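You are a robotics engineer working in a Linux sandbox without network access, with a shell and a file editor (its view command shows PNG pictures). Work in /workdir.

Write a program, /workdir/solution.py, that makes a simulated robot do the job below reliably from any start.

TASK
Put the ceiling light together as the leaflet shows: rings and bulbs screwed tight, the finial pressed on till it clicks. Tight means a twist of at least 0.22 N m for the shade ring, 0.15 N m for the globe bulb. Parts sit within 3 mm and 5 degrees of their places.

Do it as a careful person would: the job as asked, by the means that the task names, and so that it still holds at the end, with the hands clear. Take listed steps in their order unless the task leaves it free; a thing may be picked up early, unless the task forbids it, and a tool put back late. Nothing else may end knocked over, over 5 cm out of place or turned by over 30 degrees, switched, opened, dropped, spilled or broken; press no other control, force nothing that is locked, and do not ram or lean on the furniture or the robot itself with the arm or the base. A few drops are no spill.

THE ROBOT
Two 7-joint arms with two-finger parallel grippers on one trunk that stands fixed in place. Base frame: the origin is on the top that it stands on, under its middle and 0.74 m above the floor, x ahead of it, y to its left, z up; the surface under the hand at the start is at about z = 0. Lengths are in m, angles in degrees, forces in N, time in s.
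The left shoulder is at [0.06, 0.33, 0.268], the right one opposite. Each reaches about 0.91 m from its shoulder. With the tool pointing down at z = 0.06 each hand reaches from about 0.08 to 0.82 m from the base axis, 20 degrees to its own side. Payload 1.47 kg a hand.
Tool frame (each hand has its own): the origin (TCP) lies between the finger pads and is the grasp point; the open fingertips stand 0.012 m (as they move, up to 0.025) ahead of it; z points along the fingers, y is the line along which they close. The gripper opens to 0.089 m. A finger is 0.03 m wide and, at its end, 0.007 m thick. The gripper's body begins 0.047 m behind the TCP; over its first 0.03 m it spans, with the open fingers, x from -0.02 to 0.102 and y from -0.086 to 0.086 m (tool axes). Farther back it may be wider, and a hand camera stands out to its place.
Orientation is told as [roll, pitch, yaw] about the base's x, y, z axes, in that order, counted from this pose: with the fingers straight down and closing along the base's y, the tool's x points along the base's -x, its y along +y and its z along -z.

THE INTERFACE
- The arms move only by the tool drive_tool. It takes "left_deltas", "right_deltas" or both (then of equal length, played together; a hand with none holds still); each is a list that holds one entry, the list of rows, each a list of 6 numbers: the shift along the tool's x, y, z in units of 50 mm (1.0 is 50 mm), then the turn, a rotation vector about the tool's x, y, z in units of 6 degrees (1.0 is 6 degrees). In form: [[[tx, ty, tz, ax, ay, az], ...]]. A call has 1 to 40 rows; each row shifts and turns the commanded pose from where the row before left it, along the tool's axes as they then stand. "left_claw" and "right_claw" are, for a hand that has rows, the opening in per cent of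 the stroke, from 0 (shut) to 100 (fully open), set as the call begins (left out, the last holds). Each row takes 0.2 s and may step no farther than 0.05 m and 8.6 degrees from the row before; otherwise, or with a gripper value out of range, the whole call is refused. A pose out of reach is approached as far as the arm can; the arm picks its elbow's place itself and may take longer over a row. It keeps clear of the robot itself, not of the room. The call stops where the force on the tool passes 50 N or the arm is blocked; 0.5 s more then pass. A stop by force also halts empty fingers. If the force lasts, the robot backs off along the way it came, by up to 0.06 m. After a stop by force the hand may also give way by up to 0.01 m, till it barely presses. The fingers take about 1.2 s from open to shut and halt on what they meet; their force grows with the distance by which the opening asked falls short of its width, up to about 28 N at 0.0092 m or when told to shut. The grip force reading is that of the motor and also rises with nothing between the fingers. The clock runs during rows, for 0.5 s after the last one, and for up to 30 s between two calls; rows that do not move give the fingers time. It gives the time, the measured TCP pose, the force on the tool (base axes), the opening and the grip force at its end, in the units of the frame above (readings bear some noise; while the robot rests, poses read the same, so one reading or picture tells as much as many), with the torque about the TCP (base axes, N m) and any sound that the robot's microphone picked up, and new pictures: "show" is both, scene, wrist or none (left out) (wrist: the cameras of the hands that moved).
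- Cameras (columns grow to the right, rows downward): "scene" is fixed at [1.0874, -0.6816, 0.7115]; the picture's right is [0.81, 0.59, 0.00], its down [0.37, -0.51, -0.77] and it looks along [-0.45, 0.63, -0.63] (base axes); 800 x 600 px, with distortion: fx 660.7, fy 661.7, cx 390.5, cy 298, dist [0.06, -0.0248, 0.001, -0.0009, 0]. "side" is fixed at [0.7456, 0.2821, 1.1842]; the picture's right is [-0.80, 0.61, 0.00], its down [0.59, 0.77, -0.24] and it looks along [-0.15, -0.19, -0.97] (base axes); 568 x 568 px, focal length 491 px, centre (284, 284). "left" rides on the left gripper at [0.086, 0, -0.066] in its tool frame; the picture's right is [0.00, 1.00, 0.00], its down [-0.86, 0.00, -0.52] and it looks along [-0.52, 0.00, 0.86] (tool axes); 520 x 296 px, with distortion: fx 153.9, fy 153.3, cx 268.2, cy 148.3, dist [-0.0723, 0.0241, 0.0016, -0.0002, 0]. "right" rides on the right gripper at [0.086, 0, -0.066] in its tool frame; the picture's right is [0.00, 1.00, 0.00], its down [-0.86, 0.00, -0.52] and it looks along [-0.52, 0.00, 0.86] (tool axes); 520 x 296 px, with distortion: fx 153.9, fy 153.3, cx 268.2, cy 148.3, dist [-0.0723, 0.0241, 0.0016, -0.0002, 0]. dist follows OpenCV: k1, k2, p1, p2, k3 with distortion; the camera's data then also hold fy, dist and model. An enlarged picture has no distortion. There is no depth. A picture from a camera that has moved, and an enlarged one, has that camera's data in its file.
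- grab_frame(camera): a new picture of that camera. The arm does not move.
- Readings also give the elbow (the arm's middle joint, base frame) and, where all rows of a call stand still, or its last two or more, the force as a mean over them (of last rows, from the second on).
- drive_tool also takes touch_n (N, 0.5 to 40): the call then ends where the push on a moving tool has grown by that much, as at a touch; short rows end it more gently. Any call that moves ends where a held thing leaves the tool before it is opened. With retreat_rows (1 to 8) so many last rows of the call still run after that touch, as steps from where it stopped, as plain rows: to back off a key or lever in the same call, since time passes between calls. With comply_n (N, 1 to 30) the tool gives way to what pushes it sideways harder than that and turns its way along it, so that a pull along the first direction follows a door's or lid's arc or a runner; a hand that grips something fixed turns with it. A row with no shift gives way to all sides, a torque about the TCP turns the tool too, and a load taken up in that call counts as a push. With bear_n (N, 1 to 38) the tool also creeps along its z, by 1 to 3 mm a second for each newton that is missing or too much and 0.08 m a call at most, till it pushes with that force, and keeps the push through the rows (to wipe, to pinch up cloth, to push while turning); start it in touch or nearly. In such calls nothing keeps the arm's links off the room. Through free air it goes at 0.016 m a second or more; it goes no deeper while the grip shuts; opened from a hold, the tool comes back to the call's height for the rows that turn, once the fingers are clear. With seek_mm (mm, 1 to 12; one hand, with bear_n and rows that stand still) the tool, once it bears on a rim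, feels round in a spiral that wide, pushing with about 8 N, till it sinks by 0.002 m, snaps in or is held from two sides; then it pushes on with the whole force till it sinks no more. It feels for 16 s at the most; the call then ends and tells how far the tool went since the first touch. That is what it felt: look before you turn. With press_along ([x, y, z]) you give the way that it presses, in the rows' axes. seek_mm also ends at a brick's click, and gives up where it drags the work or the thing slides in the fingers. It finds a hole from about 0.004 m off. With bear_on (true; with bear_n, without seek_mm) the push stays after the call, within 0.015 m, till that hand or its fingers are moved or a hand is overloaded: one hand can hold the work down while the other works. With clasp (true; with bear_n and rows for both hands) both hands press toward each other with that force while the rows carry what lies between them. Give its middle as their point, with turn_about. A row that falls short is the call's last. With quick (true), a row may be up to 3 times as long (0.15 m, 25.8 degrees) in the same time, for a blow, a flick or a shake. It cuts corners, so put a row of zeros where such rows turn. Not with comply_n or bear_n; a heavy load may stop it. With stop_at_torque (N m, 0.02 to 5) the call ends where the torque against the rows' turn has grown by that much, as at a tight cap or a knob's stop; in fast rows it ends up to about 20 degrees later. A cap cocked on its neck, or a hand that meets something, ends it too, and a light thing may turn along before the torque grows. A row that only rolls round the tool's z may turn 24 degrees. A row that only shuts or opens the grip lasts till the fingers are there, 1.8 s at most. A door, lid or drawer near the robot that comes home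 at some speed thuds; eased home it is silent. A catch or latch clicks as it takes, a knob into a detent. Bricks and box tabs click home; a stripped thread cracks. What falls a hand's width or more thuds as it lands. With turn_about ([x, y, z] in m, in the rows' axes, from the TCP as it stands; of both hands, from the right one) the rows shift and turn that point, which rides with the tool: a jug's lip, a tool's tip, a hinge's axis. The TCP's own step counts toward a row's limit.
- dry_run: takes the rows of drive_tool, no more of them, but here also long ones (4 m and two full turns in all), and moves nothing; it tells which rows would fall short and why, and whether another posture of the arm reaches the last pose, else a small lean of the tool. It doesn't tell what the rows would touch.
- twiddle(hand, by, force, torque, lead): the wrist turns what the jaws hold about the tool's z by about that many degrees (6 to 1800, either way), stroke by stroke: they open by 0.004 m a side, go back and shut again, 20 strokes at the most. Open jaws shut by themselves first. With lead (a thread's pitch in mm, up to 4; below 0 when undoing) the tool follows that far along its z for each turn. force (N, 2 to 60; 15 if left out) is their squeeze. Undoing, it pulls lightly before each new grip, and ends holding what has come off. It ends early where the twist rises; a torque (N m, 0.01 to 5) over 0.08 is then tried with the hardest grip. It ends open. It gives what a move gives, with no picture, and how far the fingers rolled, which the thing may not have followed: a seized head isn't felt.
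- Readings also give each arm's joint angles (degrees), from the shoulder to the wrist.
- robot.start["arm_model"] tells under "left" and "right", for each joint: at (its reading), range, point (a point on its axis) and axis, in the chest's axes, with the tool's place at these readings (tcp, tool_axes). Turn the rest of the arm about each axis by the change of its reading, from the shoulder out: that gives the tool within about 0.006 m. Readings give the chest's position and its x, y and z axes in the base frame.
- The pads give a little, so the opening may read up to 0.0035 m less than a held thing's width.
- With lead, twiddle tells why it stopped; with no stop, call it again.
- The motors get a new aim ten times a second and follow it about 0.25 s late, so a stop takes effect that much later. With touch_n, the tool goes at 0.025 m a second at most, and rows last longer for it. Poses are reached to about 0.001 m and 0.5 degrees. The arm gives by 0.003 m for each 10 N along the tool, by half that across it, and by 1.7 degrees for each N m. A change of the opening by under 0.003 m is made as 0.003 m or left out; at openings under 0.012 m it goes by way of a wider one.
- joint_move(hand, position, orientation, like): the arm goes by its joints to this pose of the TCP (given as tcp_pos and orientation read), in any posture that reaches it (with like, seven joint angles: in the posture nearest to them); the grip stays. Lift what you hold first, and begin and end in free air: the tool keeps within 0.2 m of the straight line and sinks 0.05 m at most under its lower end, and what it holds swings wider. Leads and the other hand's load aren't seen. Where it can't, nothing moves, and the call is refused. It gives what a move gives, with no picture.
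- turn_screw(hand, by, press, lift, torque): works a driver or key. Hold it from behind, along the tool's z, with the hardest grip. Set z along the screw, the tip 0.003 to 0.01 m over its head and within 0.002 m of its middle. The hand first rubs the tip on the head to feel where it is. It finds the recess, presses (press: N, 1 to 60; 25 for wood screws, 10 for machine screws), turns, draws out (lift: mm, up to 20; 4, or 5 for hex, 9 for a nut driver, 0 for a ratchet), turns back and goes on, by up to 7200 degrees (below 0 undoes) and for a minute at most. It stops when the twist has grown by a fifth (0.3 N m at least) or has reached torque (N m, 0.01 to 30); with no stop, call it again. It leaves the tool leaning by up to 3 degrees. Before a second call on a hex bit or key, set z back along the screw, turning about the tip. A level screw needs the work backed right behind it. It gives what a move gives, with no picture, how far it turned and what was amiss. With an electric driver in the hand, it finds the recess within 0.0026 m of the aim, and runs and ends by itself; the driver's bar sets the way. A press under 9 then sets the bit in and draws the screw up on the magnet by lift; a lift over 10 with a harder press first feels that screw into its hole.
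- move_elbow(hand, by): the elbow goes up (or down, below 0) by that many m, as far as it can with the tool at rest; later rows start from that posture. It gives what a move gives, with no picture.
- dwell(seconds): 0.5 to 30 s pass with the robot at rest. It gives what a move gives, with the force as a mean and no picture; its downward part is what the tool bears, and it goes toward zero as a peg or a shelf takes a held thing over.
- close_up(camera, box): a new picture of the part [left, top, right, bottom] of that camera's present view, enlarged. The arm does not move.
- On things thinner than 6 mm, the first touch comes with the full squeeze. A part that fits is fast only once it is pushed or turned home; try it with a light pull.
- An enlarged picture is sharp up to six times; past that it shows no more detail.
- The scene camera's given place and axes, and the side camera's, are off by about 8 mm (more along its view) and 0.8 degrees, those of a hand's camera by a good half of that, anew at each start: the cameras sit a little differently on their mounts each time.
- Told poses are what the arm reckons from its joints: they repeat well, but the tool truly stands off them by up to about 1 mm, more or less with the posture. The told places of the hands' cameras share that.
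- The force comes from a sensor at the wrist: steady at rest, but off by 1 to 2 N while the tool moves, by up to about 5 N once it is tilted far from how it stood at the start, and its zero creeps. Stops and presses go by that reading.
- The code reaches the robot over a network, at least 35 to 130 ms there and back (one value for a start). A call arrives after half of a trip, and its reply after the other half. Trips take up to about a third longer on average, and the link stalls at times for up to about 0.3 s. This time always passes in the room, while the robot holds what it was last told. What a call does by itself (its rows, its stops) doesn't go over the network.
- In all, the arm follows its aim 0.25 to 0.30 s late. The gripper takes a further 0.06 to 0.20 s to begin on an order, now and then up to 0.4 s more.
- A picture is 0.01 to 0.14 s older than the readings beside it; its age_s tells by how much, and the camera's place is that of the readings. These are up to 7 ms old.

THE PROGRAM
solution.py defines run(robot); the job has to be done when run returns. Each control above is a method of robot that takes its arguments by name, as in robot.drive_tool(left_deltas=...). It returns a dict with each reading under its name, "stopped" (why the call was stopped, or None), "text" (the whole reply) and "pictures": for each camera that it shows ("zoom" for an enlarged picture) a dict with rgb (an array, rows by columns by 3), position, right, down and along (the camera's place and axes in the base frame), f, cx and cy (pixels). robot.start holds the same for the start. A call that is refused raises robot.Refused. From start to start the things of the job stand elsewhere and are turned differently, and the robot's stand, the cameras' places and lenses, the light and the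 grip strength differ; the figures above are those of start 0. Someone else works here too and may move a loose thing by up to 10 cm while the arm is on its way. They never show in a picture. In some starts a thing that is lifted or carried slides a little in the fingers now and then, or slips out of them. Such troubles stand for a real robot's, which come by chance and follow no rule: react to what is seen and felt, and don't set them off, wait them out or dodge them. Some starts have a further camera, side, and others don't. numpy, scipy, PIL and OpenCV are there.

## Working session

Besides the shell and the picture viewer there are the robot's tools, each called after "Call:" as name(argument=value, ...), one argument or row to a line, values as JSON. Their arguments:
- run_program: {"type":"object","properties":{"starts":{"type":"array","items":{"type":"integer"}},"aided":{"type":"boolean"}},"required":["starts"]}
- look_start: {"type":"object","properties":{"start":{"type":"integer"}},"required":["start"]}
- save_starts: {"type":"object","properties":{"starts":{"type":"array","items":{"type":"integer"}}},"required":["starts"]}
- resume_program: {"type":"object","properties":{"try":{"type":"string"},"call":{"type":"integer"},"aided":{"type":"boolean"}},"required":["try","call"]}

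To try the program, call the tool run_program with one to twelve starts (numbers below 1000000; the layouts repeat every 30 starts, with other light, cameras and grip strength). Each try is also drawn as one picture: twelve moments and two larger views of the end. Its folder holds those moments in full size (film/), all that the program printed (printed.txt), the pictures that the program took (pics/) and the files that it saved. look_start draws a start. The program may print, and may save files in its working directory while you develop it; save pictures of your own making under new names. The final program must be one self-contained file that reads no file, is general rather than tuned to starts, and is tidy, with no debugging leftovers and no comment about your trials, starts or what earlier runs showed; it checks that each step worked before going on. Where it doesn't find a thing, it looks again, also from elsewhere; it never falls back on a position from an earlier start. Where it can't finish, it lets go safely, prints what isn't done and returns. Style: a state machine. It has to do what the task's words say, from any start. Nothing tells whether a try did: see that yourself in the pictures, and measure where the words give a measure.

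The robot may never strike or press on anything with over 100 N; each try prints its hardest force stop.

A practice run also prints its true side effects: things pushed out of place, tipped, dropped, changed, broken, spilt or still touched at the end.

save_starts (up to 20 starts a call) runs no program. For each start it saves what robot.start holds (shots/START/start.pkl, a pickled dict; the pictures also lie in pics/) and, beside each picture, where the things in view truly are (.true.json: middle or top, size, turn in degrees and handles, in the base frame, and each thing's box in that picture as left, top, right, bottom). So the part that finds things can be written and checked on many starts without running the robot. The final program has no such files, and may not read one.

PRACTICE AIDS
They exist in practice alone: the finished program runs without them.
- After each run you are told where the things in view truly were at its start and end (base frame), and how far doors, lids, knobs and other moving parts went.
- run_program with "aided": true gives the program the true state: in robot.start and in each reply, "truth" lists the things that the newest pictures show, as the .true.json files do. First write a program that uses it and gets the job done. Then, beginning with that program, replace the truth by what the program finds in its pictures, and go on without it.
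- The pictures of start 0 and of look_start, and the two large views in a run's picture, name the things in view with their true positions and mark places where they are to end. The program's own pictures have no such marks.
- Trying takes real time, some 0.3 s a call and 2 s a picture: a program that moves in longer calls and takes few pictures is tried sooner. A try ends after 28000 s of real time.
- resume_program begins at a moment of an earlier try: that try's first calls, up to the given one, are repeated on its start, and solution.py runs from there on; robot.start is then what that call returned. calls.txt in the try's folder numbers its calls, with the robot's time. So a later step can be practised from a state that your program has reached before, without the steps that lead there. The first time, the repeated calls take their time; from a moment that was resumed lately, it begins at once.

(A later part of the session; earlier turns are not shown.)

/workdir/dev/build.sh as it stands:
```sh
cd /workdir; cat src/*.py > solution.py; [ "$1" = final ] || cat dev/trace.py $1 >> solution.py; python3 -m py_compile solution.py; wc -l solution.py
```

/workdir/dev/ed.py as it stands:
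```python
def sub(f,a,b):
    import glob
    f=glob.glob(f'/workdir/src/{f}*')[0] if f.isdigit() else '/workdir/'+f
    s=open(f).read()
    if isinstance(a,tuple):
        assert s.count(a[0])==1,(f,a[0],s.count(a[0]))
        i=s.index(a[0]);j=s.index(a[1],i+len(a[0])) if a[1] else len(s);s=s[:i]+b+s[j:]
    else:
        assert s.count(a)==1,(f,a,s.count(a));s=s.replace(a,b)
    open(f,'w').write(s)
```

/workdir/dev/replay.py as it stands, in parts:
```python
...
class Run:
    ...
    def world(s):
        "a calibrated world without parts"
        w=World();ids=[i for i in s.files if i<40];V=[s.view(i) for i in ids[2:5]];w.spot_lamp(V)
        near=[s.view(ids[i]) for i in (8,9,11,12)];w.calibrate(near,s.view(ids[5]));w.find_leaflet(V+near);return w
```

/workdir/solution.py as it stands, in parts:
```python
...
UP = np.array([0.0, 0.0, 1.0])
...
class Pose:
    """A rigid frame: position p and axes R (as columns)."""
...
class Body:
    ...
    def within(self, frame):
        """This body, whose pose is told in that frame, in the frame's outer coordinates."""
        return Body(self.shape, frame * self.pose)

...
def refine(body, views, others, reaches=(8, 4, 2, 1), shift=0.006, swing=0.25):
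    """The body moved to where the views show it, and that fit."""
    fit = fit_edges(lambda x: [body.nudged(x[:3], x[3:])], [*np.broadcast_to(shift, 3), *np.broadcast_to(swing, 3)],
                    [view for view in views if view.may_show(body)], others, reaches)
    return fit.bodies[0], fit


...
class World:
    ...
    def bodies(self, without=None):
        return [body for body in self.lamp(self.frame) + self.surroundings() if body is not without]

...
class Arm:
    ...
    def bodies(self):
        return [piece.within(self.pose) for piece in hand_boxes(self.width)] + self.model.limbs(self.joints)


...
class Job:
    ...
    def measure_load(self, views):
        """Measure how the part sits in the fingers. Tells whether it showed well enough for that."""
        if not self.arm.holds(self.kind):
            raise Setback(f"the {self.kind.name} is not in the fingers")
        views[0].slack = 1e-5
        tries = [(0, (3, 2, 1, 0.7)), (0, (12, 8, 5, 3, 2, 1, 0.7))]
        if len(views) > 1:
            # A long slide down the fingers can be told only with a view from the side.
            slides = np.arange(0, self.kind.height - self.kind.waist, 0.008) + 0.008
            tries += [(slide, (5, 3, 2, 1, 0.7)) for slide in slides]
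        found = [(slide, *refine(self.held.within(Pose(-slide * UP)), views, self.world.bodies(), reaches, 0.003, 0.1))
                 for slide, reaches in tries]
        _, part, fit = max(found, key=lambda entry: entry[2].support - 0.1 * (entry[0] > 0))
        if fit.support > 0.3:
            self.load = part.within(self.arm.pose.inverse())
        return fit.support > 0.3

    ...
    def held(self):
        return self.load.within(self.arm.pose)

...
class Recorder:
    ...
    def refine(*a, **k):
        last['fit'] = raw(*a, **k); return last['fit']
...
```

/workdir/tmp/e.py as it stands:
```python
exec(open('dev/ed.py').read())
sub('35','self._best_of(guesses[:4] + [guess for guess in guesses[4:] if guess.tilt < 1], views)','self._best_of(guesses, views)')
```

```bash
cd /workdir; cat src/50_rig.py src/60_planner.py
```

```text
class Arm:
    """One arm. aim is its commanded pose, from which drive_tool counts its rows."""

    def __init__(self, rig, side):
        self.rig, self.side, self.sign = rig, side, 1 if side == "left" else -1
        self.model = Kinematics(rig.readings["arm_model"][side], np.array(rig.readings["chest position"]))
        self.camera_mount = self.pose.inverse() * camera_pose(rig.readings["pictures"][side])
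        self.aim = self.pose
        self.lookout = Pose([0.5, 0.48 * self.sign, 0.3], tool_axes(270 * self.sign))

    def reading(self, name):
        return np.array(self.rig.readings[f"{self.side}_{name}"], float)

    @property
    def pose(self):
        return Pose(self.reading("tcp_pos"), tool_axes(*self.reading("orientation")[::-1]))

    @property
    def joints(self):
        return self.reading("joint angles")

    @property
    def width(self):
        return float(np.clip(self.reading("grip_width"), 0, FULL_OPENING))

    def _play(self, rows, goal, opening=None, **options):
        """Play rows of shifts (m) and turns (degrees) that lead to goal. Gives the reason for a stop, if any."""
        if opening is not None:
            options[f"{self.side}_claw"] = float(np.clip(100 * opening / FULL_OPENING, 0, 100))
        rows, stopped = (np.array(rows) / np.repeat([0.05, 6.0], 3)).tolist(), None
        while rows and not stopped:
            stopped = self.rig.call("drive_tool", **{f"{self.side}_deltas": [rows[:40]]}, **options)["stopped"]
            rows = rows[40:]
        self._note_aim(goal, stopped or "bear_n" in options)
        return stopped

    def _note_aim(self, goal, astray):
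        there = norm(self.pose.p - goal.p) < 0.0012 and self.pose.degrees_to(goal) < 0.8
        self.aim = goal if there and not astray else self.pose

    def follow(self, legs, rest=0, **options):
        """Go in straight lines; each leg is a pose and the length of its rows."""
        rows, start = [], self.aim
        for goal, step in legs:
            count = int(max(norm(goal.p - start.p) / step, start.degrees_to(goal) / 8)) + 1
            poses = [start.toward(goal, k / count) for k in range(count + 1)]
            moves = [before.inverse() * after for before, after in zip(poses, poses[1:])]
            rows += [[*move.p, *np.degrees(rotvec_of(move.R))] for move in moves]
            start = goal
        return self._play(rows + [[0.0] * 6] * rest, start, **options)

    def move(self, goal, step=0.03, **options):
        """Go straight to a pose through free air and come to rest there."""
        for _ in range(3):
            stopped = self.follow([(goal, step)], rest=1, **options)
            if stopped:
                raise Setback(stopped)
            if self.aim is goal:
                return
        if norm(self.pose.p - goal.p) > 0.003:
            raise Setback("the hand fell short of its pose")

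    def hold(self, rows=1, **options):
        return self._play([[0.0] * 6] * rows, self.aim, **options)

    def push(self, by, rows=1):
        """Shift the commanded pose by this much, wherever the hand is held up."""
        return self._play([[*(self.pose.R.T @ by / rows), 0, 0, 0]] * rows, self.aim)

    def twist(self, degrees, about=Pose(), step=23.0, rest=0, **options):
        """Turn about the z axis of a frame that rides with the tool."""
        count = int(abs(degrees) / (step if about.axis[2] == 1 else min(step, 8.4))) + 1
        rows = [[0, 0, 0, *(about.axis * degrees / count)]] * count + [[0.0] * 6] * rest
        if about.p.any():
            options["turn_about"] = about.p.tolist()
        return self._play(rows, self.aim * Pose().turned(spin(about.axis, degrees), about.p), **options)

    def fly(self, joints, goal=None, splits=4):
        """Go by the joints to this posture. A wide swing with a load may be refused: then go in shorter legs."""
        goal = goal or self.model.forward(joints)[0]
        orientation = Rotation.from_matrix(goal.R @ TOOL_DOWN).as_euler("xyz", degrees=True)
        try:
            stopped = self.rig.call("joint_move", hand=self.side, position=goal.p.tolist(),
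                                    orientation=orientation.tolist(), like=joints.tolist())["stopped"]
        except self.rig.robot.Refused:
            if not splits:
                raise
            self.fly((self.joints + joints) / 2, None, splits - 1)
            self.fly(joints, goal, splits - 1)
            return
        self._note_aim(goal, stopped)
        if stopped:
            raise Setback(stopped)

    def holds(self, thing):
        return max(thing.width - 0.005, 0.0015) < self.width < thing.width + 0.004

    def bodies(self):
        return [piece.within(self.pose) for piece in hand_boxes(self.width)] + self.model.limbs(self.joints)


class Rig:
    """The robot, with its latest readings and the sounds that it has heard."""

    def __init__(self, robot):
        self.robot, self.readings, self.sounds = robot, robot.start, []
        pictures = robot.start["pictures"]
        self.cameras = {name: Camera(name, pictures[name]) for name in ("left", "right", "scene")}
        self.scene_pose = camera_pose(pictures["scene"])
        self.arms = [Arm(self, side) for side in ("left", "right")]

    def call(self, control, **arguments):
        reply = getattr(self.robot, control)(**arguments)
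        if "left_tcp_pos" in reply:
            self.readings = reply
        self.sounds += [line for line in reply["text"].splitlines() if line.startswith("heard")]
        return reply

    def arms_for(self, point):
        """The arms that are worth trying at this point."""
        return [arm for arm in self.arms if arm.model.within_easy_reach(point)] or self.arms

    def heard(self, *words):
        return any(word in sound for word in words for sound in self.sounds)

    def _view(self, camera, corners):
        picture = self.call("close_up", camera=camera.name, box=[int(k) for k in np.ravel(corners)])["pictures"]["zoom"]
        return View(camera, picture, [body for arm in self.arms for body in arm.bodies()])

    def overview(self):
        return self._view(self.cameras["scene"], [(0, 0), self.cameras["scene"].size])

    def look_down(self, arm):
        """A wide view of what lies ahead of a hand's fingers."""
        camera = self.cameras[arm.side]
        return self._view(camera, camera.size * [(0.2, 0), (0.82, 0.62)])

    def look_at(self, point, radius, arm=None):
        """An enlarged view of a ball of space, from that arm's hand or else from the scene camera."""
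        camera = self.cameras[arm.side if arm else "scene"]
        local = (arm.pose * arm.camera_mount if arm else self.scene_pose).inward(point)
        local = local + radius * np.concatenate([np.eye(3)[:2], -np.eye(3)[:2]]) @ aligning(UP, local).T
        flat = np.clip(local / np.maximum(local[:, 2:], 0.01), [-1.6, -1, 1], [1.6, 1, 1])
        pixels = cv2.projectPoints(flat, np.zeros(3), np.zeros(3), camera.matrix, camera.distortion)[0][:, 0]
        low = np.clip(pixels.min(0), 0, camera.size - 40)
        return self._view(camera, [low, np.clip(pixels.max(0), low + 40, camera.size)])


# ---------------------------------------------------------------- planning

TRAVEL_HEIGHT = 0.17
TOP_GRIP = 0.012
STRAIGHT = 8.0
UPPER_ARM_TWISTS = (0, -25, 25, -50, -155, -130)
# The cost of a way on which the limbs, and the hand with its load, keep these gaps.
PASSAGES = ((0, (0.015, 0.015)), (2, (0.006, 0.015)), (6, (0.001, 0.015)), (20, (0.001, 0.004)))

Pick = collections.namedtuple("Pick", "cost arm part tool width opening post")
Place = collections.namedtuple("Place", "cost post tool")
Stance = collections.namedtuple("Stance", "cost joints")
Way = collections.namedtuple("Way", "cost end gaps")


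def clearance(points, pieces):
    """The least distance from these points to these boxes and cylinders."""
    beyond = [piece.shape.beyond(piece.pose.inward(points) - piece.shape.height / 2 * UP) for piece in pieces]
    return float(np.sqrt(min((np.maximum(gaps, 0) ** 2).sum(1).min(initial=1.0) for gaps in beyond)))


def crowding(gap):
    """The cost of passing this close to something."""
    return np.inf if gap < 0.0015 else (max(0.012 - gap, 0) / 0.005) ** 2


def aloft(tool, load=None):
    """This pose, raised till the hand and its load are above everything on the bench."""
    points = np.concatenate([hand_points(0.02), hand_points(FULL_OPENING)] + ([load.skin(0.005)] if load else []))
    return tool.shifted(max(TRAVEL_HEIGHT - tool.outward(points)[:, 2].min(), 0) * UP)


def slant(load):
    """The angle between the fingers and the axis of the part in them."""
    return 180 - load.tilt


def can_screw(load):
    return bool(load.shape.pitch) and slant(load) < STRAIGHT


def rim_grasps(shade):
    for bearing, flip in itertools.product(range(0, 360, 15), (0, 180)):
        wall = shade.pose * Pose(R=spin(UP, bearing)) * Pose([0, 0.0651, 0.03], tool_axes(0, roll=-15) @ spin(UP, flip))
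        yield 0.0, wall.shifted((0.011 - finger_reach(SHADE.width)) * wall.axis), SHADE.width


def grasp_attitudes(part):
    """Yields costs and tool axes with which a part can be taken across its waist."""
    if part.tilt < 35:
        upright = aligning(UP, part.pose.axis) if part.tilt > 4 else np.eye(3)
        for yaw, lean in itertools.product(range(0, 360, 15), (0, -20, 20, -40, 40)):
            axes = upright @ tool_axes(yaw, lean)
            # The hand comes straight down, so the fingers had best close along a level line.
            yield abs(lean) / 5 + (axes[2, 1] / 0.12) ** 2, axes
        return
    ends = (0, 180) if part.shape.two_ended else (0,)
    skews = (0, -18, 18, -36, 36) if part.shape is BULB else (0,)
    leans = (*range(0, 61, 10), -20)
    for end, skew, lean, roll, flip in itertools.product(ends, skews, leans, (0, -18, 18), (0, 180)):
        axes = tool_axes(bearing_of(part.pose.axis) + end + skew, lean) @ spin(UP, flip)
        yield (lean / 45) ** 2 + (skew / 30) ** 2 + (roll / 16) ** 2, spin(part.pose.axis, roll) @ axes


def as_held(part, tool):
    """The part in the tool's frame; of a two-ended one, the end that points away from the hand is its foot."""
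    load = part.within(tool.inverse())
    return load.nudged(0.0, np.pi * load.pose.R[:, 0]) if part.shape.two_ended and load.tilt < 90 else load


class Planner:
    """Finds grasps, placings and ways for one arm, while the other waits at its lookout."""

    def __init__(self, world, arm, without=()):
        self.world, self.arm = world, arm
        idle = next(other for other in arm.rig.arms if other is not arm)
        bodies = [body for body in world.bodies() if body not in without and body.shape is not WORK_BOARD.shape]
        bodies += [piece.within(idle.lookout) for piece in hand_boxes(FULL_OPENING)]
        bodies += idle.model.limbs(idle.model.solve(idle.lookout))
        self.points = np.concatenate([body.skin(0.005 if isinstance(body.shape, Lathe) else 0.012) for body in bodies])
        self.index = cKDTree(self.points, balanced_tree=False)
        self.sparse = self.points[np.unique(np.round(self.points / 0.012), axis=0, return_index=True)[1]]

    def elbow_room(self, pieces):
        """How far these limbs or loads keep from everything."""
        lowest = min(min(piece.pose.p[2], piece.point(piece.shape.height)[2]) - piece.shape.radius for piece in pieces)
        return clearance(self.sparse[self.sparse[:, 2] > lowest - 0.025], pieces)

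    def room(self, tool, *widths):
        """How far the hand keeps from everything, at each of these openings; 0 if it meets the bench."""
        if min(self.world.headroom(tool.outward(hand_points(width)), 0.002) for width in widths) < 0.001:
            return 0.0
        local = tool.inward(self.points[self.index.query_ball_point(tool.outward([0.01, 0, -0.09]), 0.14)])
        local = local[(local[:, 2] < 0.05) & (abs(local[:, 1]) < 0.11) & (abs(local[:, 0] - 0.025) < 0.11)]
        return min(0.025, *(clearance(local, hand_boxes(width)) for width in widths))

    def stance(self, high, low=None, rolling=False, twists=UPPER_ARM_TWISTS):
        """The best posture in which to come to a pose, go down to another and maybe roll the wrist there."""
        model, options = self.arm.model, [Stance(np.inf, None)]
        for twist in twists:
            postures = [model.solve(pose, twist) for pose in (high, low) if pose]
            if rolling and postures[-1] is not None:
                postures += [model.solve(low, rolled, margin=2) for rolled in model.rolled_twists(postures[-1])]
            if any(joints is None for joints in postures):
                if not twist and any(joints is None for joints in postures[:2]):
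                    break
                continue
            if np.ptp(postures[:2], axis=0).max() > 50:
                continue
            gap = min(self.elbow_room(model.limbs(joints)) for joints in postures)
            swing, _, _, elbow, _, wrist, _ = np.transpose(postures)
            stretched, folded, straight = (50 - min(elbow)) / 20, (max(elbow) - 150) / 15, (25 - min(wrist)) / 10
            # Till the leaflet has been found, the shoulder's bulge is best turned backward.
            tight = max((0.025 - gap) / 0.008, 0 if self.world.leaflet else (25 - min(swing)) / 8)
            cost = (np.maximum([stretched, folded, straight, tight], 0) ** 2).sum() + (twist / 50) ** 2
            options.append(Stance(cost if gap > 0.004 else np.inf, postures[0]))
            if tight <= 0:
                break
        return min(options, key=cost_of)

    def strain(self, tool, load=None, rolling=False):
        """The cost of the arm's way to this pose from above."""
        cost, joints = self.stance(aloft(tool, load), tool, rolling)
        across = max(-self.arm.sign * (tool.p[1] - self.world.frame.p[1]), -0.1) / 0.1
        return cost + across + 1 + abs(joints - self.arm.joints).max() / 400 if np.isfinite(cost) else cost

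    def off_bench(self, tool, width):
        """This pose, raised as far as the fingertips need."""
        return tool.shifted(max(0.002 - self.world.headroom(tool.outward(hand_points(width)), 0.002), 0) * UP)

    def waist_grasps(self, part):
        width, reach = part.shape.width, finger_reach(part.shape.width)
        # Each hold is a cost and the waist's place in the fingers: to their side and ahead of the TCP.
        holds = [(0, 0, TOP_GRIP)] if part.tilt < 35 else [(0, 0, reach - 0.014), (1.5, 0, reach - 0.007)]
        if part.tilt > 35 and part.middle[2] < WORK_BOARD.shape.height + 0.006:
            holds += [(6, aside, reach - 0.007) for aside in (-0.008, 0.008)]
        for (cost, axes), (extra, aside, ahead) in itertools.product(grasp_attitudes(part), holds):
            load = as_held(part, Pose(R=axes))
            waist = axes @ load.point(part.shape.waist)
            tool = self.off_bench(Pose(waist - axes @ [aside, 0, ahead], axes), width)
            x, _, z = tool.inward(waist)
            bite = min(0.015 - abs(x), reach - z)
            if bite > 0.004:
                yield cost + extra + (slant(load) / 45) ** 2 + (max(0.008 - bite, 0) / 0.003) ** 2, tool, width

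    def end_grasps(self, part):
        """A lying part that is hemmed in at its sides can be lifted out by its ends."""
        bearing = bearing_of(part.pose.axis)
        along = (part.skin(0.003) - part.middle) @ heading(bearing)
        middle, width = part.middle + (along.min() + along.max()) / 2 * heading(bearing), round(np.ptp(along), 3)
        for yaw, aside in itertools.product((bearing - 90, bearing + 90), (0, 0.007)):
            tool = self.off_bench(Pose(middle - aside * heading(yaw), tool_axes(yaw)), width)
            if part.tilt > 35 and tool.p[2] - finger_reach(width) < part.pose.p[2]:
                yield 25 + aside / 0.007, tool, width

    def grasps(self, part):
        """The costs, the tool poses and the widths of the grasps that hold a part."""
        return list(rim_grasps(part)) if part.shape is SHADE else [*self.waist_grasps(part), *self.end_grasps(part)]

    def picks(self, part, shunned):
        """Yields the ways to pick up a part, roughly the best first."""
        options = []
        for cost, tool, width in self.grasps(part):
            tries = sum(norm(tool.p - tried.p) < 0.015 and tool.degrees_to(tried) < 25 for tried in shunned)
            for play, extra in ((0.01, 1.2), (0.02, 0)):
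                price = cost + 5 * tries + extra + crowding(self.room(tool, width, width + play))
                if not np.isfinite(price) or tries > 2 or width + play > FULL_OPENING:
                    break
                options.append(Pick(price, self.arm, part, tool, width, width + play, None))
        for pick in sorted(options, key=cost_of):
            above = [pick.tool.shifted(height * UP) for height in (0.015, 0.03, 0.05, 0.08)]
            if min(self.room(tool, pick.opening) for tool in above) > 0.0015:
                cost = pick.cost + self.strain(pick.tool, as_held(part, pick.tool))
                if np.isfinite(cost):
                    yield pick._replace(cost=cost)

    def offers(self, part, shunned):
        """Yields good ways to pick up a part, each with a post and with the cost of fitting it there."""
        posts, places = self.world.posts_for(part), {}
        for pick in sorted(itertools.islice(self.picks(part, shunned), 120), key=cost_of):
            load = as_held(part, pick.tool)
            attitude = tuple(np.round(load.pose.axis, 1))
            for post in posts:
                served = sum(place is not None for key, place in places.items() if key[0] is post)
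                if (post, attitude) not in places and served < 3 and pick.width == part.shape.width:
                    place = places[post, attitude] = self.best_place(load, [post])
                    if place:
                        yield pick._replace(cost=pick.cost + place.cost, post=post)

    def best_place(self, load, posts):
        """The best way to set the part in the hand onto one of these posts, or None."""
        kind, model, options = load.shape, self.arm.model, []
        for post, angle in itertools.product(posts, range(0, 360, 15)):
            foot = post.within(self.world.frame).point(kind.home + kind.thread)
            tool = Pose(foot, spin(UP, angle)) * load.pose.inverse()
            cost = crowding(self.room(tool, kind.width, kind.width + 0.012))
            if np.isfinite(cost):
                cost += self.strain(tool, load, can_screw(load))
            if np.isfinite(cost) and kind.pitch:
                cost += 600 / (model.roll_left(model.solve(tool)) + 10) if can_screw(load) else 6
            options.append(Place(cost, post, tool))
        return cheapest(options)

    def clear_spot(self, part, tool):
        """The tool's pose that lays the held part, taken with this grasp, in the open with its top toward the robot."""
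        load, ground, shoulder = part.within(tool.inverse()), part.ground, self.arm.model.points[1]
        options = []
        for spot in self.world.board.outward(ground_grid((-0.1, -0.36), (0.11, 0.37), 0.04) + 0.012 * UP):
            gap = self.index.query(spot + 0.02 * UP)[0] - part.shape.reach
            swing = spin(UP, bearing_of(shoulder - spot) - bearing_of(part.pose.axis) if part.tilt > 35 else 0)
            laid = tool.turned(swing, ground).shifted(spot - ground)
            if gap > 0.01 and self.room(laid.shifted(0.003 * UP), self.arm.width + 0.012) > 0.004:
                options.append(Place(self.strain(laid, load) - 100 * min(gap, 0.06), None, laid))
        return cheapest(options)

    def stand_over(self, points, yaws):
        """The easiest of these poses with the fingers pointing down."""
        return min((Pose(point, tool_axes(yaw)) for point in points for yaw in yaws), key=self.strain)

    def route(self, high, low, rolling, load):
        """The postures by which the arm comes to a good stance, clear of everything, if need be narrowly."""
        stances = [self.stance(high, low, rolling, [twist]) for twist in UPPER_ARM_TWISTS]
        ways = [Way(cost + extra, end, gaps) for cost, end in stances if np.isfinite(cost) for extra, gaps in PASSAGES]
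        for _, end, gaps in sorted(ways, key=cost_of):
            least = np.min([gaps, self._gaps(self.arm.joints, load), self._gaps(end, load)], axis=0)
            vias = self._vias(self.arm.joints, end, load, least)
            if vias is not None:
                return vias + [end]
        raise Setback("there is no clear way for the arm" if ways else "a pose is out of reach")

    def _gaps(self, joints, load):
        """How far the limbs, and the hand with its load, keep from everything in this posture."""
        tool = self.arm.model.forward(joints)[0]
        return (self.elbow_room(self.arm.model.limbs(joints)),
                min(self.room(tool, self.arm.width), self.elbow_room([load.within(tool)]) if load else 1.0))

    def _vias(self, start, end, load, least, depth=3):
        """The postures between these two by which the arm keeps those least gaps, or None."""
        model, postures = self.arm.model, np.linspace(start, end, 3 + int(abs(end - start).max() / 8))
        clear = [(self._gaps(joints, load) >= least).all() for joints in postures]
        track = np.array([model.forward(joints)[0].p for joints in postures])
        heights, bow = track[:, 2], np.linalg.norm(track - np.linspace(track[0], track[-1], len(track)), axis=1).max()
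        if all(clear) and min(heights) > min(heights[[0, -1]]) - 0.035 and bow < 0.18:
            return []
        if not (depth and clear[0] and clear[-1]):
            return None
        via = max(((start + end) / 2 + [swing, 0, -swing, 0, 0, 0, 0] for swing in (0, 15)),
                  key=lambda joints: min(self.elbow_room(model.limbs(joints)), 0.02))
        height, top = model.forward(via)[0].p[2], max(heights[[0, -1]])
        bend = np.degrees((height - np.clip(height, top, top + 0.05) - 0.03) / 0.4)
        via = np.clip(via + [0, 0, 0, bend, 0, -bend * np.cos(np.radians(via[4])), 0], model.low + 5, model.high - 5)
        before, after = (self._vias(*ends, load, least, depth - 1) for ends in ((start, via), (via, end)))
        return None if before is None or after is None else before + [via] + after


def first_of_best_plan(offers, parts, posts):
    """Share the posts out among the parts at the least cost, and give the easiest pick of that plan."""
    best = {(part, post): cheapest(pick for pick in offers if pick.part is part and pick.post is post)
            for part in parts for post in posts}
    plans = [[best[pair] for pair in zip(parts, order)] for order in itertools.permutations(posts)]
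    return cheapest(min(plans, key=lambda plan: sum(pick.cost if pick else 100 for pick in plan)))


def cost_of(option):
    return option.cost


def cheapest(options):
    return min((option for option in options if option and np.isfinite(option.cost)), key=cost_of, default=None)
```

```bash
cd /workdir; python - <<'E'
exec(open('dev/ed.py').read())
sub('70','''        found = [(slide, *refine(self.held.within(Pose(-slide * UP)), views, self.world.bodies(), reaches, 0.003, 0.1))
''','''        others = self.world.bodies()
        found = [(slide, *refine(self.held.within(Pose(-slide * UP)), views, others, reaches, shift=0.003, swing=0.1))
''')
E
awk 'length>120{print FILENAME": "FNR}' src/*.py; sh dev/build.sh final; grep -c "development trace" solution.py; grep -n "open(\|truth\|pickle\|print(" solution.py; python -m pyflakes solution.py 2>&1 | head; rm -rf src_043; cp -r src src_043; md5sum solution.py
```

```text
1905 solution.py
0
1852:                print(f"Fitted: {kind.name}, {self.fastened or 'seated'}.")
1898:            print(f"Not fitted: {', '.join(left)}. Last trouble: {self.setbacks[-1]}.")
1900:            print("The light is put together.")
python3.13: No module named pyflakes
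c0f9c16ee5c2ab195a0d331be2a52507  solution.py
```

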